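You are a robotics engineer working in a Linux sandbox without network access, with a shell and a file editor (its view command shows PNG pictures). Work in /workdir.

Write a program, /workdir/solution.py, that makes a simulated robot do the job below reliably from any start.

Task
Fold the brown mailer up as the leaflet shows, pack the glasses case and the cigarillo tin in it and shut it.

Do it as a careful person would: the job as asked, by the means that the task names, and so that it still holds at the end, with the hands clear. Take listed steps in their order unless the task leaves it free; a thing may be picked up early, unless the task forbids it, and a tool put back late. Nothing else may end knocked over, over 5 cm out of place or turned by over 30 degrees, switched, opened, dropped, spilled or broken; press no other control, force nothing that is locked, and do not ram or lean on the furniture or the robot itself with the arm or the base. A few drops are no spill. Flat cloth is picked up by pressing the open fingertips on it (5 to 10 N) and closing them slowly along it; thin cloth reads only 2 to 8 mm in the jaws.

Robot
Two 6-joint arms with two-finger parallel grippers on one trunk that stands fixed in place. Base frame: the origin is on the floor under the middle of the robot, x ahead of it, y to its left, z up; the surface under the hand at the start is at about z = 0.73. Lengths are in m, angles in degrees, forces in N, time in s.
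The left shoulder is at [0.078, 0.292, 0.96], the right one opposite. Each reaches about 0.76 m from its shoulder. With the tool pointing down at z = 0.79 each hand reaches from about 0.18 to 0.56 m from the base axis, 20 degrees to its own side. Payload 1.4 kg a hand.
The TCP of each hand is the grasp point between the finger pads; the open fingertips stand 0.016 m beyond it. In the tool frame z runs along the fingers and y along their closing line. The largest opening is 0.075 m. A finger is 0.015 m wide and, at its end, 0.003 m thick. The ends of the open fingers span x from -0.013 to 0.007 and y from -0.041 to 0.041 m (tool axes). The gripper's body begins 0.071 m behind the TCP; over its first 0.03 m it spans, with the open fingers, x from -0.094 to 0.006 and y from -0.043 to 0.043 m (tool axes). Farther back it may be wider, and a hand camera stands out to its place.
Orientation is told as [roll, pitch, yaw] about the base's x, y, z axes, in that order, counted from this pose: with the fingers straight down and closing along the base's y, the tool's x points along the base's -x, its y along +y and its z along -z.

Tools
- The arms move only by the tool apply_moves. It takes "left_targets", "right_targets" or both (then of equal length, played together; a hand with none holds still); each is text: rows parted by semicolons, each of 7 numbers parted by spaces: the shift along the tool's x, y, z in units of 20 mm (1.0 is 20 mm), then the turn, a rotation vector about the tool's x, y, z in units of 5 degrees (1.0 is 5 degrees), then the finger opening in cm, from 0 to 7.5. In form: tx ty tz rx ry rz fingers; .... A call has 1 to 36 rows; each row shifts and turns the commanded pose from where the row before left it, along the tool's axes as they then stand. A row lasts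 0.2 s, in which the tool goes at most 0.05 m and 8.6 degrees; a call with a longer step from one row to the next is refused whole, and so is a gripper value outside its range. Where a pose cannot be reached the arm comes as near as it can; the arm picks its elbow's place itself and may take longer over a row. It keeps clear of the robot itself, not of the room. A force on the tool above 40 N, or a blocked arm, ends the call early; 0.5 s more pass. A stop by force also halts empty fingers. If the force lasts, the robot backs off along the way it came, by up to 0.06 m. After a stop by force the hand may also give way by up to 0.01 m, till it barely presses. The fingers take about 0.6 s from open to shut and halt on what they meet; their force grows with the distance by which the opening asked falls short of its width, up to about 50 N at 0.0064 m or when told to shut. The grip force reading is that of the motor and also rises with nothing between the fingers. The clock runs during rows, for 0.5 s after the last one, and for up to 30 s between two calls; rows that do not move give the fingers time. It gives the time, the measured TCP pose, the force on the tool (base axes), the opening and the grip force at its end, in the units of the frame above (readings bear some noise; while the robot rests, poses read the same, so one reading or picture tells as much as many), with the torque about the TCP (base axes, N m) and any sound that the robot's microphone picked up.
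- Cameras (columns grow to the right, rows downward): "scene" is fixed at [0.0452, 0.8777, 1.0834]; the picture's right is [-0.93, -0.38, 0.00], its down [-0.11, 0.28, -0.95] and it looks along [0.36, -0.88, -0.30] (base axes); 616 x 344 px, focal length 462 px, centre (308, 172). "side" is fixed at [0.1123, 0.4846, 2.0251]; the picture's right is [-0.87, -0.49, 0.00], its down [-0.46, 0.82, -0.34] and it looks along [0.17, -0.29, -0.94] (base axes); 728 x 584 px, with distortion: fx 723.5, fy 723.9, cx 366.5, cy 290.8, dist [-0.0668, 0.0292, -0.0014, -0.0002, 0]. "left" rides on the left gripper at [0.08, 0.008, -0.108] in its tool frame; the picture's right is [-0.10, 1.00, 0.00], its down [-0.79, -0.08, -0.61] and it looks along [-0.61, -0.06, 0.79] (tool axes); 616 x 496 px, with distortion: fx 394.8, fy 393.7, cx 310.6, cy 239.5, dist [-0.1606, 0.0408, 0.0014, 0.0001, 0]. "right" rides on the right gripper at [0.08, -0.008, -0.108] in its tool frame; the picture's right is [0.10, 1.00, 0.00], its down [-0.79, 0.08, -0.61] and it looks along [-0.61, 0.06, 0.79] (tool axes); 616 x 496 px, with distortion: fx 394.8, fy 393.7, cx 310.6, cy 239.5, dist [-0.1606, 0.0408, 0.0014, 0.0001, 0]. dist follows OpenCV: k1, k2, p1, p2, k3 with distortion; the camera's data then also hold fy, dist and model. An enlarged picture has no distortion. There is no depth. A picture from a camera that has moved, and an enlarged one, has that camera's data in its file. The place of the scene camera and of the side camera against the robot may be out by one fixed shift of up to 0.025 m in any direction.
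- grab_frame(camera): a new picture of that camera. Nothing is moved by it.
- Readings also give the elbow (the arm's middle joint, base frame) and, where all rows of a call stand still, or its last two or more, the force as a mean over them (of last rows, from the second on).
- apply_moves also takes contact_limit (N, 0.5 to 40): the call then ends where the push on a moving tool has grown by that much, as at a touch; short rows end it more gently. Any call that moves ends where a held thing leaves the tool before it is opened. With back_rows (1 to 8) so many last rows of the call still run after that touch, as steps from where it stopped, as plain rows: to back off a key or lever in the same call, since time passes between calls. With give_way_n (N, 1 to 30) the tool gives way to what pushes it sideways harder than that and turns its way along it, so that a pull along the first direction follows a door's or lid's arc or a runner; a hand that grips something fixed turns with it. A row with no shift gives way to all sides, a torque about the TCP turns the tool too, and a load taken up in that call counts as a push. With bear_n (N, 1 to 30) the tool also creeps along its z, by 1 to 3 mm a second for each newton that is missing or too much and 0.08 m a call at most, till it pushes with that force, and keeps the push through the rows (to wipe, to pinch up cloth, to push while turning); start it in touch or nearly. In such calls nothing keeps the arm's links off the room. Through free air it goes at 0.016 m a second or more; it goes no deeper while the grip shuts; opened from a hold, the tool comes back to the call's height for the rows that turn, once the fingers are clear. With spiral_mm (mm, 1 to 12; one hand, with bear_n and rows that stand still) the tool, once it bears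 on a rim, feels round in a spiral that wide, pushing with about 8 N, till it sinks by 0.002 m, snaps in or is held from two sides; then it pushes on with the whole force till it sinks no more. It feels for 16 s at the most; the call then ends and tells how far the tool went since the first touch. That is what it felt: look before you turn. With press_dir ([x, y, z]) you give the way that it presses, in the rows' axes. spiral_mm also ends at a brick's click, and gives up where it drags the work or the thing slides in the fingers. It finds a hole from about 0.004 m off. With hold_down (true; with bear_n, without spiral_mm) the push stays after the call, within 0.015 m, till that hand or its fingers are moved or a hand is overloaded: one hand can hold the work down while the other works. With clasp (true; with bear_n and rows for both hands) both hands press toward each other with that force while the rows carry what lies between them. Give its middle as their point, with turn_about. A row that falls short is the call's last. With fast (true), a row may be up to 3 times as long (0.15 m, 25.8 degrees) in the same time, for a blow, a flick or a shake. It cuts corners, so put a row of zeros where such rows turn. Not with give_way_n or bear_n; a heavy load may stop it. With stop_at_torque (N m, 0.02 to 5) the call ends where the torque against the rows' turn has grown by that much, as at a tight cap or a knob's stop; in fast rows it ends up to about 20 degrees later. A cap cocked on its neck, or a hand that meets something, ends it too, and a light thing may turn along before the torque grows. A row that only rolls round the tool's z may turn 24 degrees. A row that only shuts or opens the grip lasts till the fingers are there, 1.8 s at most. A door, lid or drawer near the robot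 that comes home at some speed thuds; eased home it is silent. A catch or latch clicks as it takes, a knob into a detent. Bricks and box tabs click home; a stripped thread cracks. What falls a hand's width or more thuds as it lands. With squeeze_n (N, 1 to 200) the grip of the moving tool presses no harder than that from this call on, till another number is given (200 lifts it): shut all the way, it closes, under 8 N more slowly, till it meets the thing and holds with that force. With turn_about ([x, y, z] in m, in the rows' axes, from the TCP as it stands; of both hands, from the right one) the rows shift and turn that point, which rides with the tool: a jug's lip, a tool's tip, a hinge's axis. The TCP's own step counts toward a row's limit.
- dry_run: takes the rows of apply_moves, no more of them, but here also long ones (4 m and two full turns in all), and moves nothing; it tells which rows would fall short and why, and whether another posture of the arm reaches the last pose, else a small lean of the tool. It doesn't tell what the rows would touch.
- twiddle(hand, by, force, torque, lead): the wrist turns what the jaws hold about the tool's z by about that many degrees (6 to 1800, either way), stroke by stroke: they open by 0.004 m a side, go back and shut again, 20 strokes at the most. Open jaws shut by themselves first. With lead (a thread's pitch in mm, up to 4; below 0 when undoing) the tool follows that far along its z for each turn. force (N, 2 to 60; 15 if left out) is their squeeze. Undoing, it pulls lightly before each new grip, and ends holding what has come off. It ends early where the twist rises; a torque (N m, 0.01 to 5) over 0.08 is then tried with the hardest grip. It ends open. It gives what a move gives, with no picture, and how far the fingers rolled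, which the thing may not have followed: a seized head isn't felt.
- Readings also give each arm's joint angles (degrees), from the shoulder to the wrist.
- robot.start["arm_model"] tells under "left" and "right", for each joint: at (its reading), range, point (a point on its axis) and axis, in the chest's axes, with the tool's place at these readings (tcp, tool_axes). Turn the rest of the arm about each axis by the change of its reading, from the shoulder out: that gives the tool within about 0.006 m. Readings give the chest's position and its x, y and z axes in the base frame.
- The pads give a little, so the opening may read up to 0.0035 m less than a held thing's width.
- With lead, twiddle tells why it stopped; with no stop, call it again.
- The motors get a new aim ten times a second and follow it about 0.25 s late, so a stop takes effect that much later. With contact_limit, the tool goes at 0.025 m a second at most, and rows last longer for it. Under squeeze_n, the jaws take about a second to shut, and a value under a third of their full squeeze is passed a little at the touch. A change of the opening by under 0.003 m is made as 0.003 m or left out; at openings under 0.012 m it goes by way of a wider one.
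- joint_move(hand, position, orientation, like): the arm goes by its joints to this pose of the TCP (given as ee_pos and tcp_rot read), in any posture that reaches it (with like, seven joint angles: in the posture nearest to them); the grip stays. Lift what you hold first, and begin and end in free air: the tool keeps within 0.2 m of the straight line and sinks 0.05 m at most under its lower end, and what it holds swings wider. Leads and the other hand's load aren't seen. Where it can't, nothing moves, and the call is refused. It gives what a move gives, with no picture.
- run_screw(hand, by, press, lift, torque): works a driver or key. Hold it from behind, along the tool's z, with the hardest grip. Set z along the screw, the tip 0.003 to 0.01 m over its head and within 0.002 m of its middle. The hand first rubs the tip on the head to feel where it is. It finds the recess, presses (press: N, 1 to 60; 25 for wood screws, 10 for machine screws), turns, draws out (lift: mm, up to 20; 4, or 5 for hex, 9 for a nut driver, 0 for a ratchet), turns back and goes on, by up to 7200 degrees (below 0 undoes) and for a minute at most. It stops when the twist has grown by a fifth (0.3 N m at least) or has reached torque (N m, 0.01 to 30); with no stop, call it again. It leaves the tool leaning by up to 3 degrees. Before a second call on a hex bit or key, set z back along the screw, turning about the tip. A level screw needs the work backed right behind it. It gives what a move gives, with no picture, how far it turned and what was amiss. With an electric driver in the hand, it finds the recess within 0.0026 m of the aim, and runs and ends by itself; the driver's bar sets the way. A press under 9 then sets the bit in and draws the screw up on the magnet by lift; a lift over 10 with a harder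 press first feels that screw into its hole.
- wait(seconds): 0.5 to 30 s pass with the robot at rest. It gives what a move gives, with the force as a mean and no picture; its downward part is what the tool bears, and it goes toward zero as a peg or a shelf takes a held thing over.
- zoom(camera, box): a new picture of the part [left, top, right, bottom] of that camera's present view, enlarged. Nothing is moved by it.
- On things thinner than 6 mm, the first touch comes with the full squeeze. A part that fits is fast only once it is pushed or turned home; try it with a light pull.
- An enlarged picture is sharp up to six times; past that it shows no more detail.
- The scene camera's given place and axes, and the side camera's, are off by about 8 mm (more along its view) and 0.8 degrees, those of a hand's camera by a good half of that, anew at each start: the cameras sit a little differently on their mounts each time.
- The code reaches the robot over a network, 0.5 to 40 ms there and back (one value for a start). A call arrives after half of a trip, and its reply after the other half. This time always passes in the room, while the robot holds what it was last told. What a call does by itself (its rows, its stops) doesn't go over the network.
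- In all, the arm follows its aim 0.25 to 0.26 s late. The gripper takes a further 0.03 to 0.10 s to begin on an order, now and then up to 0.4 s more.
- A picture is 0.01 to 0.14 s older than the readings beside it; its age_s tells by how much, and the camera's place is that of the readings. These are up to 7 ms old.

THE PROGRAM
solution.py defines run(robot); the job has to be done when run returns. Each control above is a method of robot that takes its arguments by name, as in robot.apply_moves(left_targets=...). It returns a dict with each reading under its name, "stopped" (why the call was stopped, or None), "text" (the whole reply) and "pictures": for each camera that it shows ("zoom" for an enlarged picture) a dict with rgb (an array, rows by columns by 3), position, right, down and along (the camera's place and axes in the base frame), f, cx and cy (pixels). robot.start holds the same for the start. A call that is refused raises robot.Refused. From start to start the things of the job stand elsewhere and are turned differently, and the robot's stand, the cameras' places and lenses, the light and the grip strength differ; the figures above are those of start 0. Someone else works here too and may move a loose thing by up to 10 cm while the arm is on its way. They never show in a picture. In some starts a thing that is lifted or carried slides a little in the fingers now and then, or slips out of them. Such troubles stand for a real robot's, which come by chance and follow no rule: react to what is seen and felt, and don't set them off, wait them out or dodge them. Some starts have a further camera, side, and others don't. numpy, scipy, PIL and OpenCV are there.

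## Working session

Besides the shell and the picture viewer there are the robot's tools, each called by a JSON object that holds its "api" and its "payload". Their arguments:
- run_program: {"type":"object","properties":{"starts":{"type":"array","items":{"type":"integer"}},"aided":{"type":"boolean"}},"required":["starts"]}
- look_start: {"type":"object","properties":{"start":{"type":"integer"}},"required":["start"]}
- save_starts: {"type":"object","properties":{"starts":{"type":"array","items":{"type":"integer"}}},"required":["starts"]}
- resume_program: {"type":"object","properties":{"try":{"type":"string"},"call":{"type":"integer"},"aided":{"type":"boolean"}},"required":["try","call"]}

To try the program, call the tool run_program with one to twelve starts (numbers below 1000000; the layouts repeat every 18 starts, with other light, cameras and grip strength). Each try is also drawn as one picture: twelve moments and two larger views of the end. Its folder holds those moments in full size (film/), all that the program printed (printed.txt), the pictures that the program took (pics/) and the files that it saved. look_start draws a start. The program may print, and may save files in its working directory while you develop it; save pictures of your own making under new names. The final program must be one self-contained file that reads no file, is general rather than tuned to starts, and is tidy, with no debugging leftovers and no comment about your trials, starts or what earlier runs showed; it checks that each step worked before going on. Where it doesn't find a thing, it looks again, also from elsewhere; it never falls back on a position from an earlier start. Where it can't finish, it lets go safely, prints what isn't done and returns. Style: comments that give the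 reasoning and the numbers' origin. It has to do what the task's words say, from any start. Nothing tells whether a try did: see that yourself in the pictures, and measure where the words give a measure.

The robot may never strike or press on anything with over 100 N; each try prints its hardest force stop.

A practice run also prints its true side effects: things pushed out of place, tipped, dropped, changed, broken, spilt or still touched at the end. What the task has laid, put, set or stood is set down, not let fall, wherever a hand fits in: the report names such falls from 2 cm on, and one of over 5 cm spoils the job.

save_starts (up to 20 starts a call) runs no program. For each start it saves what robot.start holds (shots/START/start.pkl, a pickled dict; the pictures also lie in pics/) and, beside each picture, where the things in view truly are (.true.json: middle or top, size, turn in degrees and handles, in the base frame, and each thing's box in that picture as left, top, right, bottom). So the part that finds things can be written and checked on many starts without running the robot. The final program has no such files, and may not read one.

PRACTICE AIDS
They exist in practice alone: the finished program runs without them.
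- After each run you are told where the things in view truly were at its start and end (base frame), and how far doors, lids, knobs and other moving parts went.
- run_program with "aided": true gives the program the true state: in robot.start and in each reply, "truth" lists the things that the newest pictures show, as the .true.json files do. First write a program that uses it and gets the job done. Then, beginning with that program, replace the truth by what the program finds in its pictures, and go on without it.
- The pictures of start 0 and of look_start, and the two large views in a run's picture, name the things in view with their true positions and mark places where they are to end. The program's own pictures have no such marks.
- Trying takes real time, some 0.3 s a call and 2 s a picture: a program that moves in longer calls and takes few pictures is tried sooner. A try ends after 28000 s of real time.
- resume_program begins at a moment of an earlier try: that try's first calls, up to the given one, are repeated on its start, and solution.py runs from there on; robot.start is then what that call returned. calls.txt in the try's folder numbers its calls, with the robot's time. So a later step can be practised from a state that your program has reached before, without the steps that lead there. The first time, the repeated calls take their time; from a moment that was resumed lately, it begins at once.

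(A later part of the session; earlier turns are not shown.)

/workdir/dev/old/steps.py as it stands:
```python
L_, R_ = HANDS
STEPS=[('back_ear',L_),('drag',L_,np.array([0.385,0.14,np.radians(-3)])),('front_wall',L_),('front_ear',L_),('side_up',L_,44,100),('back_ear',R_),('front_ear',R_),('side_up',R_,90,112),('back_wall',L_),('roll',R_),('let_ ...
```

```bash
cd /workdir/dev; cat arm.py
```

```text
# ---------------------------------------------------------------- moving and looking

FREE = np.zeros(6)
Way = namedtuple('Way', 'p R grip force', defaults=[FREE])  # true pose, opening (cm), and the force and torque to give there
Sweep = namedtuple('Sweep', 'spare true ordered')  # room to spare (m); the arm's balls where it is and where it is told to be


class Lost(Halt):
    """The mailer is not where it was."""


def gap(a, b):
    """Room between the arms. The robot refuses commands that come too close, so the commanded poses count too."""
    if a.true is None or b.true is None:
        return 1.0
    return min(apart(a.true, b.true) - 0.008, apart(a.ordered, b.ordered) - 0.012)


def slack(w, up=0.0):
    return w._replace(p=w.p + UP * up, force=FREE)


def between(a, b, t):
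    return Way(a.p + (b.p - a.p) * t, a.R @ rotmat(rotvec(a.R.T @ b.R) * t), b.grip, a.force + (b.force - a.force) * t)


def row_count(a, b, step, deg):
    angle = np.degrees(np.linalg.norm(rotvec(a.R.T @ b.R)))
    return int(np.ceil(max(np.linalg.norm(b.p - a.p) / step, angle / deg, np.linalg.norm(b.force - a.force) / 3, 0.5)))


def fill(first, ways, step, deg):
    """Way points at most step metres, deg degrees and 3 N apart."""
    out = []
    for a, b in zip([first] + ways, ways):
        n = row_count(a, b, step, deg)
        out += [between(a, b, (i + 1) / n) for i in range(n)]
    return out


class Arm:
    """Keeps apart where the hand should truly be (aim), what the robot was told (cmd), and what it reads."""

    def __init__(self, name, start, world):
        self.name, self.world, self.kin = name, world, world.kin[name]
        self.sync(start)

    def sync(self, reply):
        """At the start and after a stop, the command is the pose that is read."""
        h = self.name
        grip = float(np.clip(reply[h + '_opening'] * 100, 0, 7.5))
        self.cmd, self.play = Way(np.array(reply[h + '_ee_pos']), from_rpy(reply[h + '_tcp_rot']), grip), np.zeros(6)
        self.read(reply)
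        self.q_aim = self.q_true()
        self.aim = Way(*self.true(), grip)

    def read(self, reply):
        h = self.name
        self.p_read, self.R_read = np.array(reply[h + '_ee_pos']), from_rpy(reply[h + '_tcp_rot'])
        q = np.radians(np.delete(reply[h + '_joint angles'], 2))
        self.q = self.kin.ik(self.p_read, self.R_read, q, 3)[0]  # the pose has more digits than the angles
        self.lag = self.q - self.kin.ik(self.cmd.p, self.cmd.R, self.q, 8)[0]
        self.opening = reply[h + '_opening']

    def q_true(self):
        return self.q + bend(self.kin, self.q, self.lag) + self.world.offset(self.name, self.q)

    def fk(self, q):
        p, R = self.kin.fk(q)[:2]
        return p + self.world.shift(self.name), R

    def ik(self, way, q=None):
        return self.kin.ik(way.p - self.world.shift(self.name), way.R, self.kin.guess(way.p) if q is None else q)

    def true(self):
        return self.fk(self.q_true())

    def balls(self, q, grip):
        return balls(self.kin, q, grip) + [*self.world.shift(self.name), 0]

    def body(self):
        return Sweep(1, *[self.balls(q, self.aim.grip) for q in (self.q_aim, self.order(self.q_aim, self.aim.force))])

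    def order(self, q, force, play=0):
        """The joint angles to command so that the arm truly stands at q and gives this force."""
        lead = play + self.kin.jac(q)[2].T @ force / STIFF
        return q - self.world.offset(self.name, q - self.world.offset(self.name, q)) + lead + bend(self.kin, q, lead)

    def target(self):
        q = self.order(self.q_aim, self.aim.force, self.play)
        return Way(*self.kin.fk(np.clip(q, self.kin.lim[:, 0] + 0.01, self.kin.lim[:, 1] - 0.01))[:2], self.aim.grip)

    def command(self, way):
        """Takes this way point as the aim and gives the pose to command. Each joint is led by its friction band."""
        q, err = self.ik(way, self.q_aim)
        if err > 0.004:
            raise Halt('the %s arm cannot reach %s' % (self.name, np.round(way.p, 3)))
        band = dead_band(self.kin, q)
        self.play = np.clip(self.play + 4 * (q - self.q_aim), -band, band)
        self.aim, self.q_aim = way, q
        return self.target()

    def row(self, way):
        a, self.cmd = self.cmd, way
        return ' '.join('%.5f' % x for x in [*(a.R.T @ (way.p - a.p) / 0.02), *(np.degrees(rotvec(a.R.T @ way.R)) / 5), way.grip])


class Rig:
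    """Both arms and the cameras: moves, room checks, detours and pictures."""

    def __init__(self, robot):
        self.robot, self.heard = robot, ''
        start = robot.start
        self.world = World({h: Kin(start['arm_model'][h], np.array(start['chest position'])) for h in HANDS})
        self.arm = {h: Arm(h, start, self.world) for h in HANDS}
        self.scene = View('scene', start['pictures']['scene'])

    def to_base(self, at):
        Rb, c = self.world.frame()
        return c + Rb @ at / 1000

    def to_box(self, p):
        Rb, c = self.world.frame()
        return (p - c) @ Rb * 1000

    def nudged(self, w, by):
        """The way point shifted by so many mm along the box's axes, with no force."""
        return w._replace(p=w.p + self.world.frame()[0] @ by / 1000, force=FREE)

    def way(self, at, R, grip, force=(0, 0, 0), pad=0, tip=None):
        """The way point that puts the fingertips' lowest corner at a place of the box frame, pushing there with this force.

        pad = 1 or -1 names one finger's pad instead of the middle; tip names any other point of the tool."""
        Rb = self.world.frame()[0]
        if tip is None:
            tip = TIP + [np.clip(-0.04 * R[2, 0], -0.005, 0.004), pad * grip / 200, 0]
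        return Way(self.to_base(at) - Rb @ R @ tip, Rb @ R, grip, np.r_[Rb @ force, Rb @ np.cross(R @ tip, force)])

    def send(self, cmds, carrying=False, **options):
        todo = [{h: c[min(i, len(c) - 1)] for h, c in cmds.items()} for i in range(max(map(len, cmds.values())))]
        while todo:
            rows, at = [], {h: self.arm[h].cmd for h in HANDS}
            for then in todo:
                n = max(row_count(at[h], then[h], 0.049, 8.5) for h in then)
                rows += [{h: between(at[h], then[h], (k + 1) / n) for h in then} for k in range(n)]
                at = then
            idle = {h: self.arm[h].cmd for h in HANDS if h not in rows[0]}
            targets = {h + '_targets': ';'.join(self.arm[h].row(r[h]) for r in rows[:36]) for h in rows[0]}
            reply = self.robot.apply_moves(**targets, **options)
            self.heard += reply['text']
            for arm in self.arm.values():
                arm.read(reply)
            todo = rows[36:]
            why = reply['stopped'] or ''.join(line for line in reply['text'].split('\n') if 'out of reach' in line)
            if 'left the tool' in why and not carrying:
                # Card that slides between the jaws passes for a lost load; the stop has reset both commands.
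                for arm in self.arm.values():
                    arm.cmd = Way(arm.p_read, arm.R_read, arm.cmd.grip)
                todo = [{**idle, **r} for r in rows[int(re.search(r'row (\d+)', why).group(1)) - 1:]]
            elif why:
                for arm in self.arm.values():
                    arm.sync(reply)
                raise Halt(why)

    def move(self, ways, step=0.025, deg=7, rest=0, **options):
        """Takes each hand along its way points, step metres or deg degrees a row, and stays for rest rows."""
        cmds = {}
        for h, path in ways.items():
            arm = self.arm[h]
            path = [arm.aim] + fill(arm.aim, path, step, deg)
            if len(ways) == 1 and row_count(*path[-2:], 0.013, 5) > 1:  # stopped abruptly, the arm would overshoot
                path[-1:-1] = [between(*path[-2:], t) for t in (0.6, 0.9)]
            out = [arm.command(w) for w in path[1:]]
            cmds[h] = out + out[-1:] * rest
        self.send(cmds, **options)

    def settle(self, h, tolerance=0.0015, **options):
        """Nudges the joints that friction has left short of their aim, and leaves the others' commands as they are."""
        arm = self.arm[h]
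        for _ in range(4):
            p, R = arm.true()
            if np.linalg.norm(p - arm.aim.p) < tolerance and np.linalg.norm(rotvec(R.T @ arm.aim.R)) < 0.03:
                return
            short, band = arm.q_aim - arm.q_true(), dead_band(arm.kin, arm.q_aim)
            matters = (np.linalg.norm(arm.kin.jac(arm.q_aim)[2][:3] * short, axis=0) > tolerance * 0.4) | (np.abs(short) > 0.015)
            push = np.sign(short) * np.maximum(-arm.lag * np.sign(short), 0.8 * band)
            arm.play = np.where(matters, np.clip(push, -2 * band, 2 * band), -arm.lag - short / (1 + GIVE))
            self.send({h: [arm.target()]}, **options)

    def sweep(self, h, ways, off=(), load=None):
        """Where the arm would be along these way points, and its least room to its joints' ends, the beam and the table.

        off names panels that the arm must keep off; load gives the balls, in the tool frame, of what it carries."""
        arm = self.arm[h]
        kin, q, spare, bodies = arm.kin, None, 1.0, []
        for w in ways:
            q, err = arm.ik(w, q)
            if err > 0.001:
                return Sweep(-1 - err, None, None)
            both = q, arm.order(q, w.force)
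            bodies.append([arm.balls(x, w.grip) for x in both])
            for x, b in zip(both, bodies[-1]):
                # Near its stretched end the elbow is too stiff to push gently. A degree of room counts as 2 mm.
                ends = np.degrees([x - kin.lim[:, 0], kin.lim[:, 1] - x]) - [[0, 0, 20, 2, 2, 1], [0, 0, 6, 2, 2, 1]]
                spare = min(spare, ends.min() * 0.002, off_box(b[:, :3], b[:, 3], *BEAM) - 0.008)
            b = bodies[-1][0]
            spare = min(spare, (b[2 * len(FINGER):, 2] - b[2 * len(FINGER):, 3]).min() - TABLE + 0.005)
            if load is not None:
                b = np.vstack([b, np.column_stack([w.p + load[:, :3] @ w.R.T, load[:, 3]])])
            if off:  # a hand at work may use up the 8 mm by which the balls bulge; one that travels strays by 12 mm
                spare = min(spare, self.world.off_card(b, off) + (-0.012 if off is NAMES else 0.008))
        return Sweep(spare, *[np.vstack(b) for b in zip(*bodies)])

    def room(self, h, ways, **checks):
        s = self.sweep(h, ways, **checks)
        return min(s.spare, gap(s, self.arm[OTHER[h]].body()))

    def best(self, h, options, plan, least=-0.006, **checks):
        """The first option whose plan leaves 15 mm to spare, else the roomiest."""
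        found = []
        for option in options:
            found.append(self.room(h, plan(option), **checks))
            if found[-1] > 0.015:
                break
        if max(found) < least:
            raise Halt('the %s arm has no room to work' % h)
        return options[np.argmax(found)]

    def swing(self, h, a, b):
        """Way points between a and b. A wide turn goes joint by joint: the shorter way round may cross the wrist's stop."""
        arm = self.arm[h]
        if np.linalg.norm(rotvec(a.R.T @ b.R)) < 1.5:
            return []
        qa, qb = arm.ik(a)[0], arm.ik(b)[0]
        return [Way(*arm.fk(qa + (qb - qa) * t), b.grip) for t in (0.25, 0.5, 0.75)]

    def travel(self, h, to, load=None):
        """Through free air, by the shortest detour that keeps off the card and the other arm."""
        start = slack(self.arm[h].aim)
        back, aside, grip = -self.world.frame()[0][:, 0], V * SIDE[h], min(start.grip, to.grip)

        def spare(a, b):
            return self.room(h, [a] + fill(a, self.swing(h, a, b) + [b], 0.02, 12), off=NAMES, load=load)

        def exits(w):
            """Places near w (cm up, back, aside, rearward), the room missing on the way there, and the room to keep from there on."""
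            shifts = [(0, 0, 0, 0), (5, 0, 0, 0), (10, 0, 0, 0), (0, 0, 0, 6), (0, 0, 0, 12), (5, 5, 0, 0), (10, 6, 0, 0),
                      (0, 0, 10, 0), (4, 0, 10, 0), (10, 0, 10, 0), (16, 0, 6, 0), (8, 0, 20, 0)]
            ends = [Way(w.p + np.array(k) / 100 @ [UP, back, aside, -w.R[:, 2]], w.R, grip if any(k) else w.grip) for k in shifts]
            need = min(0.012, spare(w, w) - 0.001)
            return [(e, spare(w, e) - need, min(0.012, spare(e, e) - 0.001)) for e in ends]

        def length(pair):
            return np.linalg.norm(np.diff([start.p, pair[0][0].p, pair[1][0].p, to.p], axis=0), axis=1).sum()

        best, route = -0.02, None
        for (a, lack_a, need_a), (b, lack_b, need_b) in sorted(product(exits(start), exits(to)), key=length):
            if min(lack_a, lack_b) > best:
                score = min(lack_a, lack_b, spare(a, b) - max(0.003, min(need_a, need_b)))
                if score > best:
                    best, route = score, [start, a, a] + self.swing(h, a, b) + [b, b, to]  # pauses, or the arm would cut the corners
                if score >= 0:
                    break
        if route is None:
            raise Halt('there is no free way for the %s arm' % h)
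        route = route[:-2] if np.allclose(route[-2].p, to.p) else route
        # Under a low squeeze limit the jaws close at only 1 cm a second, so an empty hand gets the full one back.
        self.move({h: route}, 0.04, 8, **({'squeeze_n': 50} if load is None else {'carrying': True}))

    def view(self, name):
        return self.masked(View(name, self.robot.grab_frame(camera=name)['pictures'][name]))

    def close_up(self):
        """The scene camera's view, enlarged on the mailer."""
        Rs, ts = self.world.panels()
        corners = np.vstack([p.outline @ R[:, :2].T + t for R, t, p in zip(Rs, ts, PANELS.values())])
        px, size = self.scene.pix((corners - self.scene.p) @ self.scene.R), self.scene.size
        half = size * min(0.5, ((np.ptp(px, axis=0) / 2 + 30) / size).max())
        middle = np.clip((px.min(0) + px.max(0)) / 2, half, size - half)
        box = np.r_[middle - half, middle + half].astype(int).tolist()
        return self.masked(View('scene', self.robot.zoom(camera='scene', box=box)['pictures']['zoom']))

    def masked(self, view):
        """Ties a hand's view to its arm, and leaves out what the robot itself hides."""
        if view.name in HANDS:
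            arm = self.arm[view.name]
            view.R, view.p = arm.R_read.T @ view.R, arm.R_read.T @ (view.p - arm.p_read)
            view.q, view.bend = arm.q, bend(arm.kin, arm.q, arm.lag)
            g = arm.opening / 2
            finger = np.array([(0.006, g, 0.016), (0.006, g + 0.003, 0.016), (0.006, g + 0.024, -0.06), (0.006, g, -0.06),
                               (-0.094, g, -0.06), (-0.094, g + 0.024, -0.06)])
            palm = np.array(list(product((0.006, -0.094), (-0.065, 0.065), (-0.069, -0.09))))
            for shape in (finger, finger * [1, -1, 1], palm):
                view.hide_shape((shape - view.p - self.world.x[self.world.at[view.name + ' cam'][:3]]) @ view.R)
        Rc, eye, _ = self.world.camera(view, self.world.x)
        for h, arm in self.arm.items():
            if h != view.name:
                b = arm.balls(arm.q_true(), arm.opening * 100)
                view.hide_balls((b[:, :3] - eye) @ Rc, b[:, 3])
        return view
```

```bash
cd /workdir/dev; cat job.py; cat all.sh; ls /workdir
```

```text
# ---------------------------------------------------------------- looking, holding and sliding

LETTER = {'left': 'L', 'right': 'R'}
LID = ('lid', 'flap', 'wingL', 'wingR')
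MOMENT = 1.26  # N mm with which a crease resists, per mm of its length, from the force readings while folding
Flap = namedtuple('Flap', 'names hinge e length width')  # a panel to lift: creases, a point on them, its direction when flat


def lean(yaw=0, pitch=0, roll=0):
    """Hand attitude in the box frame; pitch points the fingers toward the lid, roll toward the left."""
    return turn(U, roll) @ turn(V, -pitch) @ turn(UP, yaw) @ R0


def rise(e, deg):
    """The direction of a panel that lay along e and has risen by deg, and the way in which it folds on."""
    t = np.radians(deg)
    return e * np.cos(t) + UP * np.sin(t), UP * np.cos(t) - e * np.sin(t)


def few(ways, n=5):
    return [ways[i] for i in np.linspace(0, len(ways) - 1, n).round().astype(int)]


def via(keys, n):
    """n rows evenly along a table of key values."""
    keys = np.array(keys, float)
    return np.column_stack([np.interp(np.linspace(0, len(keys) - 1, n), range(len(keys)), k) for k in keys.T])


class Bench(Rig):
    """What the steps share: finding things, and one hand holding the mailer while the other works."""

    def __init__(self, robot):
        super().__init__(robot)
        self.goods, self.packed, self.rolled = {}, [], []
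        self.place = self.table = None

    def angle(self, *names):
        return sum(self.world.angles()[n] for n in names)

    def look(self, slid=1.5, sd=8, others=(), **folds):
        """Updates the estimate, given that the mailer may have slid by some mm and that these creases should stand so.

        others lists different ways in which they may have come to stand."""
        world, views = self.world, [self.view(h) for h in HANDS] + [self.close_up()]
        world.expect(sd, **folds)
        x, P, doubted, fits = world.x, world.P, world.doubted, []
        for mm in (slid, 20):
            world.x, world.P, world.doubted = x.copy(), P.copy(), doubted
            world.drift(mm)
            world.update(views, others)
            fits.append((world.match(views) - 0.03 * len(fits), world.x, world.P))
            if fits[0][0] > 0.8:
                break
        share, world.x, world.P = max(fits, key=lambda f: f[0])
        if share < 0.55:
            world.x, world.P, world.doubted = x, P, doubted
            raise Lost('the mailer is not where it was')
        return views

    def survey(self):
        """Finds the mailer and the goods from above, trying other vantage points if one of them does not show."""
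        views, doubted = [], self.world.doubted
        for spots in ([(0.33, 0.33, -0.12, 1.04, 20), (0.26, 0.33, -0.12, 0.97, 0)],
                      [(0.40, 0.45, -0.30, 1.02, 25), (0.30, 0.18, -0.35, 1.0, 10)]):
            for x, left, right, z, pitch in spots:
                self.move({h: [Way(np.array([x, y, z]), lean(0, pitch), 0)] for h, y in zip(HANDS, (left, right))}, 0.04, 8, rest=2)
                views += [self.view(h) for h in HANDS]
            views.append(self.view('scene'))
            self.world.doubted = doubted
            self.world.locate(views)
            seen = {n: find_goods(self.world, views, n, TABLE + BOARD) for n in GOODS if n not in self.packed}
            self.goods.update({n: pose for n, pose in seen.items() if pose is not None})
            if self.world.match(views) > 0.55 and all(pose is not None for pose in seen.values()):
                break
        if self.world.match(views) < 0.55:
            raise Lost('the mailer is not to be seen')
        return views

    def calibrate(self):
        """Looks at the flat blank from three attitudes of each hand, which tells the joints' errors apart; maps the table."""
        views = self.survey()
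        self.move({'left': [Way(np.array([0.27, 0.5, 0.98]), lean(30), 7.5)], 'right': [Way(np.array([0.3, -0.35, 0.98]), R0, 7.5)]}, 0.04, 8)
        for h, s in SIDE.items():
            arm, home, errors = self.arm[h], self.arm[h].aim, []
            for u, v, z, yaw, tilt in ((60, 100, 150, 0, 0), (30, 120, 100, -55, 20), (60, 60, 100, 50, 10)):
                p = self.to_base([u, s * v, z])
                out = (p - arm.kin.pt[0]) * [1, 1, 0]
                tilt += max(0, np.linalg.norm(out) - 0.42) * 200  # farther out, the hand has to lean to reach
                R = turn(np.cross(out, UP), tilt) @ lean(np.degrees(np.arctan2(out[1], out[0])) + s * yaw)
                self.move({h: [Way(p, R, 7.5)]}, 0.04, 8, rest=2)
                views.append(self.view(h))
                self.world.update(views[-1:])
                errors.append(views[-1].mount_error(arm.opening))
                if self.world.match(views[-1:]) < 0.5:
                    raise Lost('the mailer is not where it was')
            errors = [e for e in errors if e is not None]
            if errors:
                self.world.observe(self.world.at[h + ' cam'][:3], np.median(errors, 0), 0.0005)
            self.move({h: [home]}, 0.04, 8)
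        self.table = self.world.free_table(views)
        self.board = dict(self.goods)

    def working_place(self):
        """Where the flat blank should lie: near the middle of where both arms have room for every step, and clear of other things."""
        flat = [(Rs[EDGE_PANEL] @ EDGE_AT[..., None])[..., 0] + ts[EDGE_PANEL] for Rs, ts in [fold({})]][0]
        flat = flat[flat[:, 0] > -0.065]  # the front wall may overhang the table
        margin = np.where(np.abs(flat[:, 1]) > 0.2, 0.022, 0.012)  # a finger must fit beside each side panel

        def crowding(pose):
            room = sample(self.table, cell(flat @ rotmat(UP * pose[2]).T + [*pose[:2], 0])[None])[0]
            return np.maximum(margin - room, 0).max() + (room == 0).mean()

        now = self.world.pose
        poses = np.array(list(product(np.arange(0.335, 0.421, 0.005), np.arange(0.09, 0.251, 0.01), np.radians([-8, -5, -2, 1]))))
        cost = np.linalg.norm((poses - [0.38, 0.165, -0.035]) * [1, 0.6, 0.15], axis=1) + 12 * np.array([crowding(p) for p in poses])
        k = np.argsort(cost)[:60]
        on_way = [max(crowding(now + (p - now) * t) for t in (0.4, 0.6, 0.8)) for p in poses[k]]
        return poses[k[np.argmin(cost[k] + 2 * np.array(on_way))]]

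    def in_place(self, slackness=1):
        return self.place is None or (np.abs(self.world.pose - self.place) < np.array([0.007, 0.012, 0.055]) * slackness).all()

    def holding(self, h):
        return self.arm[h].aim.force.any()

    def on_front_wall(self, w):
        return self.packed and self.to_box(w.p)[0] < -50

    def lift_off(self, h, by=0.04):
        aim = self.arm[h].aim
        if self.on_front_wall(aim):
            self.let_go(h, 3, 0.05)
        else:
            self.move({h: [slack(aim), slack(aim, by)]})

    def let_go(self, h, grip=4, by=0.08):
        """Opens the jaws, draws the hand back along its fingers, and raises them over the walls."""
        w = slack(self.arm[h].aim)
        self.move({h: [w, w._replace(grip=grip)]}, rest=1)
        out = Way(w.p - w.R[:, 2] * by, w.R, grip)
        self.move({h: [out, slack(out, max(0, TABLE + 0.1 - (out.p + out.R @ TIP)[2]))]})

    def park(self, h):
        if self.holding(h):
            self.lift_off(h)
        self.travel(h, Way(np.array([0.3, 0.42 if h == 'left' else -0.25, 0.97]), R0, 7.5))

    def holds(self, h, spots, press):
        """Ways to hold the mailer: shut fingers pressing on its floor or on a side wall's ridge, or a grip on its front wall."""
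        s = SIDE[h]
        if abs(spots[0][1]) > 90:
            return [self.way((u, v, 71), lean(0, pitch, -s * roll), 0, -press * UP) for u, v in spots for pitch in (0, 15) for roll in (50, 58)]
        if self.packed:
            return [self.way((u, v, 46), lean(yaw, 0, -s * roll), 0, -6 * UP) for u, v in spots for roll in (25, 40, 10) for yaw in (90, -90)]
        leans = [(0, 10, 20), (0, 25, 35), (-30, 20, 30), (-60, 10, 20), (-60, 20, 35), (0, 10, 45), (-30, 35, 20),
                 (-30, 30, 45), (-90, 0, 45), (30, 25, 30), (0, 45, 15), (0, 25, 20), (-30, 20, 15), (0, 25, 5)]
        return [self.way((u, v, 3), lean(s * yaw, pitch, -s * roll), 0, -press * UP) for u, v in spots for yaw, pitch, roll in leans]

    def carried(self, w, start, end):
        """The way point moved along with the mailer from one pose to another."""
        D = rotmat(UP * (end[2] - start[2]))
        return Way([*end[:2], 0] + D @ (w.p - [*start[:2], 0]), D @ w.R, w.grip, np.r_[D @ w.force[:3], D @ w.force[3:]])

    def hold(self, h, w):
        planned = self.world.pose
        if self.holding(h):
            self.lift_off(h)
        if self.room(h, [slack(w, 0.03), w]) < 0.005:
            self.park(OTHER[h])
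        self.travel(h, slack(w, 0.045)._replace(grip=3) if self.on_front_wall(w) else slack(w, 0.03))
        self.look()
        w = self.carried(w, planned, self.world.pose)
        if self.on_front_wall(w):
            self.move({h: [slack(w)._replace(grip=3)]}, 0.015)
            self.move({h: [slack(w)]}, rest=2, squeeze_n=50)
        elif self.packed:  # the ridge is only 7 mm wide
            self.move({h: [slack(w, 0.005)]}, 0.015)
            self.settle(h, 0.001)
        self.move({h: [slack(w), w]}, 0.01)

    def pair(self, h, options, plan, spots, off=(), enough=0.015, press=16, **folds):
        """Picks an option for hand h and a hold near one of the spots for the other hand, so that both have room, and takes the hold.

        folds tells how far the work will swing its panels, which the holding hand must keep clear of. A press of 16 N
        keeps the blank from turning, and leaves room under the robot's stop at 40 N for the joints' friction."""
        g = OTHER[h]
        if self.holding(h):
            self.lift_off(h)
        now = self.arm[g].aim
        if self.holding(g) and np.linalg.norm(self.to_box(now.p + now.R @ TIP)[:2] - spots, axis=1).min() < 15:
            for option in options[:9]:
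                if self.room(h, plan(option), off=off) > 0.006:
                    return option
        stages = [{}] + [{n: deg * k for n, deg in folds.items()} for k in np.linspace(0.12, 1, 8) if folds]
        holds = []
        for w in self.holds(g, spots, press):
            body = self.sweep(g, [w])
            if body.spare > 0:
                upper = body.true[(body.true[:, 2] > TABLE + 0.03) & (np.linalg.norm(body.true[:, :3] - w.p, axis=1) > 0.025)]
                if all(self.world.off_card(upper, NAMES[2 if self.packed else 1:], **f) > 0.002 for f in stages):
                    holds.append((w, body))
        best = (-0.006, None, None)
        for option in options:
            mine = self.sweep(h, plan(option), off)
            for w, body in holds if mine.spare > best[0] else ():
                best = max(best, (min(mine.spare, body.spare + 0.005, gap(mine, body), enough), option, w), key=lambda b: b[0])
            if best[0] >= enough:
                break
        if best[1] is None:
            raise Halt('there is no room for both arms')
        self.hold(g, best[2])
        return best[1]

    def work(self, h, ways, step, rest=0):
        """Hand h pushes along these way points while the holding hand leans against each push; the table takes the rest."""
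        ways, hold = fill(self.arm[h].aim, ways, step, 7), self.arm[OTHER[h]].aim
        pushes = [w.force[:3] * [1, 1, 0] for w in ways]
        forces = [-0.8 * f + hold.force[:3] * UP if self.packed else -0.55 * f - UP * max(16, 1.9 * np.linalg.norm(f)) for f in pushes]
        braced = [hold._replace(force=np.r_[f, np.cross(hold.R @ TIP, f)]) for f in forces]
        self.move({h: ways, OTHER[h]: braced}, 0.05, 8, rest=rest)

    def on_ear(self, h, wall, pitch, grip=0, force=(0, 0, 0)):
        """Astride the standing back ear, with the back wall risen by so many degrees."""
        r, t = rise(U, wall)
        return self.way([59, SIDE[h] * 95, 1.5] + r * 33 + t * 26, lean(0, pitch), grip, force)

    def slide(self, ways):
        """Moves the hands, one of which grips the mailer, so that it comes to its place."""
        now = self.world.pose
        self.move({h: [self.carried(w, now, p) for p in np.linspace(now, self.place, 5)] for h, w in ways.items()}, 0.012, 3)
        for h in ways:
            self.settle(h)
        self.world.x[self.world.at['box']] = self.place

    def drag(self):
        """Slides the mailer to its place: by the left back ear while that is free, else by the front wall."""
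        h, now = 'left', self.world.pose
        self.park('right')
        if self.holding(h):
            self.lift_off(h)

        def handle(o, grip=0):
            if self.rolled:
                return self.way((-59, 30, 46), lean(o[1], 0, -o[0]), grip, -UP)
            return self.on_ear(h, self.angle('back'), o[0], grip, -UP)

        o = self.best(h, list(product((0, 12, 24, -12, 36), (90, -90))),
                      lambda o: [self.carried(handle(o), now, p) for p in np.linspace(now, self.place, 5)])
        self.travel(h, slack(handle(o, 4), 0.045))
        self.look()
        self.move({h: [slack(handle(o, 4))]}, 0.015)
        self.move({h: [slack(handle(o))]}, rest=2, squeeze_n=50)
        self.gripped(h, 0.003)
        self.slide({h: handle(o)})
        self.let_go(h, by=0.05)
        self.look(8)

    def gripped(self, h, width, more=0.005):
        """The pads give by up to 3.5 mm, but empty jaws read under 1 mm."""
        if not max(width - 0.006, 0.0008) < self.arm[h].opening < width + more:
            raise Halt('the %s hand has missed its grip' % h)
#!/bin/bash
# all.sh [extra python line] : debug build ; all.sh final : final build
cd /workdir/dev
if [ "$1" = final ]; then ./mk.sh base.py body.py vis.py est.py arm.py job.py steps.py; else echo "$1" > /tmp/extra.py; ./mk.sh base.py body.py vis.py est.py arm.py job.py steps.py dbg.py /tmp/extra.py; fi
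__pycache__
dev
pics
runs
shots
solution.py
start0
tr.py
```

```bash
cd /workdir/dev; sed -n 1,300p steps.py
```

```text
# ---------------------------------------------------------------- the steps

# How a side wall stands after a failed roll (sprung back, or down but not clicked), and the lid once the hand has left it.
WALL_STATES = {h: [{'outer' + n: a, 'top' + n: b, 'inner' + n: c} for a, b, c in ((52, 52, 62), (90, 70, 110))] for h, n in LETTER.items()}
LID_STATES = [{'lid': 91, 'flap': 88}, {'lid': 55, 'flap': 57}]


class Job(Bench):
    """A crease keeps about 0.56 of the angle to which it was bent and held, so 90 degrees take some 155."""

    def edge_lift(self, P, R):
        """Way points that lift a flat panel by friction, one open finger's pad pressed against its cut edge: near, bite, lift, off."""
        c, e, L = P.hinge, P.e, P.length
        need = MOMENT * P.width / L
        # Friction (0.5) must carry the lift with some to spare. A side panel gets less, or its other creases would buckle.
        press, top = (min(1 + 3 * need, 10.5), 50) if len(P.names) == 1 else (5, 70)

        def at(r, z, force=(0, 0, 0)):
            return self.way(c + e * r + UP * z, R, 7.5, force, np.sign(R[:, 1] @ e))

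        lift = []
        for deg in range(5, top + 1, 5):
            r, t = rise(e, deg)
            lift.append(at(L * r @ e, L * r[2], t * need * min(1, deg / 20) - r * press * (1 - deg / 150)))
        bite = [at(L + 6, 0, -3 * UP), at(L, 0, -4.5 * e - 1.5 * UP), at(L, 0, -press * e)]
        return [at(L + 7, 30), at(L + 6, 8)], bite, lift, [at(L * r @ e + 10, L * r[2] + 2), at(L + 9, L * 0.6)]

    def raise_edge(self, h, P, R):
        """Leaves the panel standing some 17 degrees high, enough to get a finger behind it."""
        near = self.edge_lift(P, R)[0]
        self.travel(h, near[0])
        self.move({h: near[1:]}, 0.012)
        self.look()
        near, bite, lift, off = self.edge_lift(P, R)
        self.move({h: near[1:]})
        self.settle(h)
        self.move({h: bite[:1]}, 0.004)
        high = np.clip((self.arm[h].true()[0] - bite[0].p)[2], -0.002, 0.005)  # the fingertip has felt where the table is
        bite, lift = [[w._replace(p=w.p + UP * high) for w in ways] for ways in (bite, lift)]
        self.move({h: bite[1:2]}, 0.003)
        self.work(h, bite[2:] + lift, 0.006)
        self.work(h, off, 0.01)
        self.look(3, **{P.names[0]: 18})
        if self.angle(*P.names) < 8:
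            raise Halt('the panel did not come up')

    def push(self, hinge, e, length, deg, need, R, grip, drop=12, press=2.2):
        """The outer finger's pad against the back of a panel that stands at deg, overlapping its edge by drop mm.

        While the panel is low, the finger also presses toward the crease so as not to slip off."""
        r, t = rise(e, deg)
        across = np.cross(e, UP)
        down = unit(R[:, 2] - across * (R[:, 2] @ across))
        tip = r * length + down * min(drop, length * r[2] - 4) if down @ t < 0 else r * (length - drop)
        force = need * (t - r * np.interp(deg, (20, 45, 90), (press, 0.6 * press, 0)))
        return self.way(hinge + UP * 1.5 + tip - t * 1.5, R, grip, force, np.sign(R[:, 1] @ e))

    def push_over(self, h, P, R, ways, step, rest):
        """Gets behind the panel, raising it first if it lies flat, and pushes it along ways(), which starts from its angle."""
        lies_flat = self.angle(*P.names) < 10
        if lies_flat:
            self.raise_edge(h, P, R)
        path = ways()
        first = self.nudged(path[0], P.e * 10)
        if lies_flat:
            self.move({h: [slack(first, 0.02)]}, 0.015)
        else:
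            self.travel(h, slack(first, 0.02))
        self.move({h: [first]}, 0.015)
        self.work(h, path, step, rest)
        return path

    def crease_flat(self, h, panel, attitude, options, top, spots, enough=0.015, **also):
        """Folds a panel of the flat blank over to top degrees. An option is (place, lean along the crease, tilt, opening)."""
        name = panel(options[0]).names[0]

        def over(o, start):
            P = panel(o)
            need = MOMENT * P.width / (P.length - 8)
            # The front wall's flat ears land on the side panels at the end and have to bend too.
            last, press = (2.6, 1.6) if name == 'front' else (1, 2)
            return [self.push(P.hinge, P.e, P.length, deg, need * np.interp(deg, (start, start + 18, 130, 150), (0.3, 1, 1, last)),
                              attitude(o, o[2]), o[3], press=press) for deg in np.linspace(start, top, 24)]

        def plan(o):
            near, bite, lift, _ = self.edge_lift(panel(o), attitude(o, 7))
            return [near[1], bite[2], lift[-1]] + few(over(o, 20))

        o = self.pair(h, options, plan, spots, enough=enough, **{name: top})
        self.push_over(h, panel(o), attitude(o, 7), lambda: over(o, self.angle(name)), 0.007, 12)
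        back = [slack(w) for w in over(o, 0.6 * top - 15)[::-4]]
        self.work(h, back + [slack(back[-1], 0.04)], 0.015)
        self.look(3, **{name: 86}, **also)

    def back_ear(self, h):
        s = SIDE[h]
        self.crease_flat(h, lambda o: Flap(['bear' + LETTER[h]], np.array([o[0], s * 95, 0]), s * V, 54.3, 62),
                         lambda o, tilt: lean(0, o[1], -s * tilt), list(product([88], (0, 12, 24, 36), (10, 25, 40), [3])),
                         150, [(30, -s * 20), (30, -s * 50), (10, -s * 50)])

    def front_wall(self, h):
        """The hand pushes as nearly in line with the holding one as room allows, or it would turn the blank."""
        s = SIDE[h]
        self.crease_flat(h, lambda o: Flap(['front'], np.array([-59, s * o[0], 0]), -U, 68, 190),
                         lambda o, tilt: turn(V, -tilt) @ lean(s * 90, 0, -s * o[1]),
                         [(v, roll, 7, 5) for v in (26, 33, 40, 48, 58) for roll in (24, 30)],
                         157, [(28, 0)], 0.005, fearL=-16, fearR=-16)

    def on_panel(self, name, uv, along, edge, grip, force=(0, 0, 0), tip=None, **folds):
        """The jaws astride a panel, folded as given: fingertips at uv, fingers along and straight edge facing these ways of the blank."""
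        R, t = [a[NAMES.index(name)] for a in fold({**self.world.angles(), **folds})]
        z = unit(along)
        x = unit(edge - z * (z @ edge))
        return self.way(R @ [*uv, 0] + t * 1000, R @ np.column_stack([x, np.cross(z, x), z]), grip, force, tip=tip)

    def front_ear(self, h):
        """Grips the ear of the standing front wall and turns it in. An option is (slant, how far the hand is turned at first)."""
        s, name = SIDE[h], 'fear' + LETTER[h]

        def at(o, deg, grip=0, wall=85):
            return self.on_panel(name, (-98, s * 130), turn(UP, s * o[0]) @ U, -s * V, grip, **{'front': wall, name: deg})

        def astride(o, deg, wall, spare=0, push=0):
            """The hand is turned to o[1] already; its nearer pad lies spare mm from the end of the ear, which stands at deg."""
            w, behind = at(o, o[1], 0, wall), np.radians(o[1] - deg)
            grip = min(7.5, 4 + (o[1] - ear) * 0.07)
            off = w.R[:, 1] * np.sign(w.R[:, 1] @ (at(o, o[1] - 10, 0, wall).p - w.p))
            shift = w.R[:, 0] * max(0, 46 - 54 * np.cos(behind)) + off * (54 * np.sin(behind) + 1.5 + spare - grip * 5) - UP * 10
            return Way(w.p + shift / 1000, w.R, grip, np.r_[-off * push, np.cross(w.R @ TIP, -off * push) * 0.5])

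        def open_round(o):
            return astride(o, ear, self.angle('front'), np.interp(o[1] - ear, (0, 35), (18, 7)))

        ear = self.angle(name)
        options = [(slant, ear + ahead) for ahead in (0, 20, 35, 50, 62, 72) for slant in (0, -15, 15, -30, 30)]
        o = self.pair(h, options, lambda o: [open_round(o), at(o, 55), at(o, 100), at(o, 153)],
                      [(30, -s * 20), (30, -s * 50), (10, -s * 50)], **{name: 153})
        self.travel(h, slack(open_round(o), 0.05))
        self.look()
        ear = self.angle(name)
        self.move({h: [open_round(o)]})
        wall = 91  # a little inward: any pull outward would undo the front wall's crease
        drawn = [astride(o, deg, wall, 0, 2.5) for deg in np.arange(ear, o[1] - 22, 7)]
        self.move({h: drawn + [at(o, o[1], self.arm[h].aim.grip, wall), at(o, o[1], 0, wall)]}, 0.01, rest=2, squeeze_n=20)
        self.gripped(h, 0.003, 0.015)  # the ear may still lie slantwise in the jaws
        self.move({h: [at(o, deg, 0, wall) for deg in np.arange(153, o[1], -8)[::-1]]}, deg=8.3, rest=12)
        self.move({h: [at(o, deg, 0, wall) for deg in range(140, 89, -10)] + [at(o, 90, 2, wall)]}, rest=1)
        self.lift_off(h, 0.05)
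        self.look(3, **{name: 85})

    def inner_hinge(self, h, u, outer, hook):
        """Where the inner wall turns, with the hook's bend shared alike by the two creases of the top strip."""
        e = SIDE[h] * V
        return U * u + e * 98.2 + rise(e, outer)[0] * 68.1 + rise(e, outer + hook / 2)[0] * 6.7

    def side_up(self, h, outer, hook):
        """Creases a side: the outer wall up to one angle, then the hook (top strip and inner wall) over to the other."""
        s, n = SIDE[h], LETTER[h]
        P = Flap(['top' + n, 'inner' + n], np.array([-5, s * 170, 0]), s * V, 68.3, 112)

        def path(o):
            now = self.angle('outer' + n), max(self.angle(*P.names), 18)
            keys = [now, (5, 45), (0.3 * outer, 55), (0.55 * outer, 55), (0.83 * outer, 55), (outer, 65), (outer, 90), (outer, hook)]
            return [self.push(self.inner_hinge(h, -5, A, K), s * V, 65.3, A + K, 1.8, lean(0, o[0], -s * o[1]),
                              np.interp(A + K, (20, 60), (4.5, 3)), 15, 1.5) for A, K in via(np.maximum(keys, now), 29)]

        def plan(o):
            near, bite, lift, _ = self.edge_lift(P, lean(0, o[0], -s * 7))
            return [near[1], bite[2], lift[-1]] + few(path(o))

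        o = self.pair(h, list(product((0, 12, 24, 36), (15, 30))), plan, [(10, -s * 30), (10, -s * 55), (-12, -s * 20), (-12, -s * 45)])
        ways = self.push_over(h, P, lean(0, o[0], -s * 7), lambda: path(o), 0.01, 8)
        self.work(h, [slack(w, 0.003) for w in ways[:12:-3]] + [slack(ways[13], 0.05)], 0.015)
        self.world.expect(3, **{'inner' + n: 8})
        self.look(3, **{'outer' + n: 0.54 * outer, 'top' + n: 0.43 * hook})

    def back_wall(self, h):
        """Swings the back wall up by its ear, in strokes since the hand can pitch only so far, and keeps it pressed down there."""
        s, g = SIDE[h], OTHER[h]

        def stroke(start, pitch):
            end = min(94, start + 48 - pitch)
            return [self.on_ear(h, deg, 48 - end + deg, 0, -UP * np.interp(deg, (55, 90), (0, 6))) for deg in np.linspace(start, end, 9)], end

        for _ in range(8):
            start = self.angle('back')
            pitch = self.pair(h, [p for p in (-20, -12, -4, 4, 12, 20) if p > min(start - 56, 19)], lambda p: few(stroke(start, p)[0], 3),
                              [(-10, -s * 10), (10, -s * 20), (-20, -s * 30)], back=90)
            astride = slack(stroke(start, pitch)[0][0])._replace(grip=3)
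            if np.linalg.norm(astride.p - self.arm[h].aim.p) > 0.03:
                self.travel(h, slack(astride, 0.045)._replace(grip=4))
                self.look()
            ways, end = stroke(start, pitch)
            self.move({h: [slack(ways[0])._replace(grip=3)]}, 0.015)
            self.move({h: [slack(ways[0])]}, rest=2, squeeze_n=50)
            self.gripped(h, 0.003)
            if start > 18:  # the lid is off the table, so the mailer now fits where the last steps need it
                self.place = FINAL_PLACE + [max(0, min(self.place[0] - FINAL_PLACE[0], 0.01)), 0, 0]
            if not self.in_place():
                hold, was = self.arm[g].aim, self.world.pose
                self.lift_off(g, 0.02)
                self.slide({h: slack(ways[0]), g: self.arm[g].aim})
                self.look(8, 5, back=start)
                hold = self.carried(hold, was, self.world.pose)
                self.move({g: [slack(hold), hold]}, 0.01)
                ways = stroke(start, pitch)[0]
            self.move({h: ways}, rest=3)
            if end > 88:
                break
            back = ways[::-1][:1 + int(8 * 24 / (end - start))]
            self.move({h: back + [slack(back[-1])._replace(grip=3)]}, rest=1)
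            self.look(3, back=0.37 * end)
        else:
            raise Halt('the back wall does not stay up')
        self.move({h: [self.on_ear(h, 91, 45, 0, -10 * UP)]})
        self.lift_off(g, 0.11)
        self.look(3, 5, back=89)

    def roll(self, h):
        """Rolls a side wall over its two ears with the corner in the open jaws, pinches it, and presses its tabs home."""
        s, n = SIDE[h], LETTER[h]
        e, outer, hook = s * V, self.angle('outer' + n), self.angle('top' + n, 'inner' + n)
        pinched = outer + hook > 240

        def at(u, pitch, v, z, tilt, grip, inward, down):
            return self.way((u, s * v, z), lean(0, pitch, -s * tilt), grip, -e * inward - UP * down, s)

        def swing(o):
            """The inner finger leads the hook over the ears, the outer one brings the wall up behind it."""
            ways, low = [], min(outer, 60)
            for a in np.linspace(low - 10, 82, 14):
                k, r, need = [np.interp(a, (low, low + 17, 82), x) for x in ((hook, hook + 8, max(70, hook + 8)), (22, 22, 28), (0.3, 2, 2.7))]
                along, t = rise(e, a + k)
                p = self.inner_hinge(h, 0, a, 10) + UP * 1.5 + along * r - t * 1.5
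                span = np.clip(p[2] - 30, 0, 42)
                ways.append(at(*o, p @ e + span, p[2] - span, 45, span / 7, -need * t @ e, -need * t[2]))
            return ways

        def close(o):
            keys = [(*o, 47, 45, 6, 2.5, 2), (*o, 48, 30, 5.4, 3, 2.5), (*o, 47, 15, 4.8, 3, 3),
                    (22, 44, 43, 5, 4, 2.5, 4), (26, 47, 36, 0, 3.2, 2, 4), (26, 47, 30, 0, 2.4, 1, 2)]
            return [at(u, pitch, 99.7, *k) for u, pitch, *k in via(keys, 16)]

        def heel(z, grip, down=0):
            """At a pitch of 47 degrees the gripper's heel reaches the wall's ridge while the fingers still pinch its foot."""
            return self.way((-36, s * 94.8, z), lean(0, 47), grip, -down * UP, tip=HEEL)

        def plan(o):
            return few(swing(o), 3) * (not pinched) + few(close(o), 3) + [heel(70, 0, 14)]

        options = [(15, 40), (20, 46), (5, 32)]
        if self.rolled:  # the pinch jolts the holding hand, whose reading must stay under the robot's stop
            o = self.pair(h, options, plan, [(-10, -s * 30), (-10, -s * 50), (10, -s * 40)], LID, press=11)
        else:  # the other hand holds the back wall
            o = self.best(h, options, plan, off=LID)
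        self.travel(h, slack(heel(150, 3) if pinched else swing(o)[0], 0.02))
        self.look()
        self.move({h: [heel(86, 3)] if pinched else swing(o) + close(o)}, 0.01)
        self.heard = ''
        for _ in range(3):
            self.move({h: [heel(86, 1.6), heel(90, 0)]}, rest=5, squeeze_n=35)
            if not 0.004 < self.arm[h].opening < 0.0105:  # two walls and an ear are 9 mm
                continue
            for down in (3, 11):
                self.move({h: [heel(73, 0, down)]}, 0.005, rest=2, squeeze_n=5)  # the light pinch keeps the tabs over the slots
            if 'click' in self.heard:
                break
        self.let_go(h)
        if 'click' not in self.heard:
            self.world.expect(3, **{'fear' + n: 88, 'bear' + n: 88})
            self.look(5, 8, WALL_STATES[h][1:], **WALL_STATES[h][0])
            raise Halt('the tabs did not click')
        self.world.lock(*[k + n for k in ('outer', 'top', 'inner', 'fear', 'bear')])
        self.look(5)
        self.rolled.append(h)

    def first_side(self):
        if self.angle('back') < 80 or not self.holding('left'):
            self.back_wall('left')
        self.roll('right')
        self.let_go('left')
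        self.world.expect(2, back=89)
        self.look(3, bearL=self.angle('bearL'))

    def pack(self, name):
        """Lays the thing lengthwise in the middle of the box, on what is in it already."""
        h, size = 'right', GOODS[name][0]
        width, level = size[1] * 100, TABLE + 2 * HALF + sum(GOODS[n][0][2] for n in self.packed)

        def jaws(pose, floor, end, slant, grip):
            """Across its width, slanting toward one end so that the box's walls are missed; the tips 3 mm above what it lies on."""
            R = rotmat(UP * (pose[2] + np.pi * end)) @ lean(0, slant)
            return Way([*pose[:2], floor + 0.003] + unit(R[:, 0] * [1, 1, 0]) * 0.002 - R @ (TIP + [0.005, 0, 0]), R, grip)

        def pick(o):
            return jaws(self.goods[name], floor, *o, 7.5)

        def put(o, grip=0, up=0):
```

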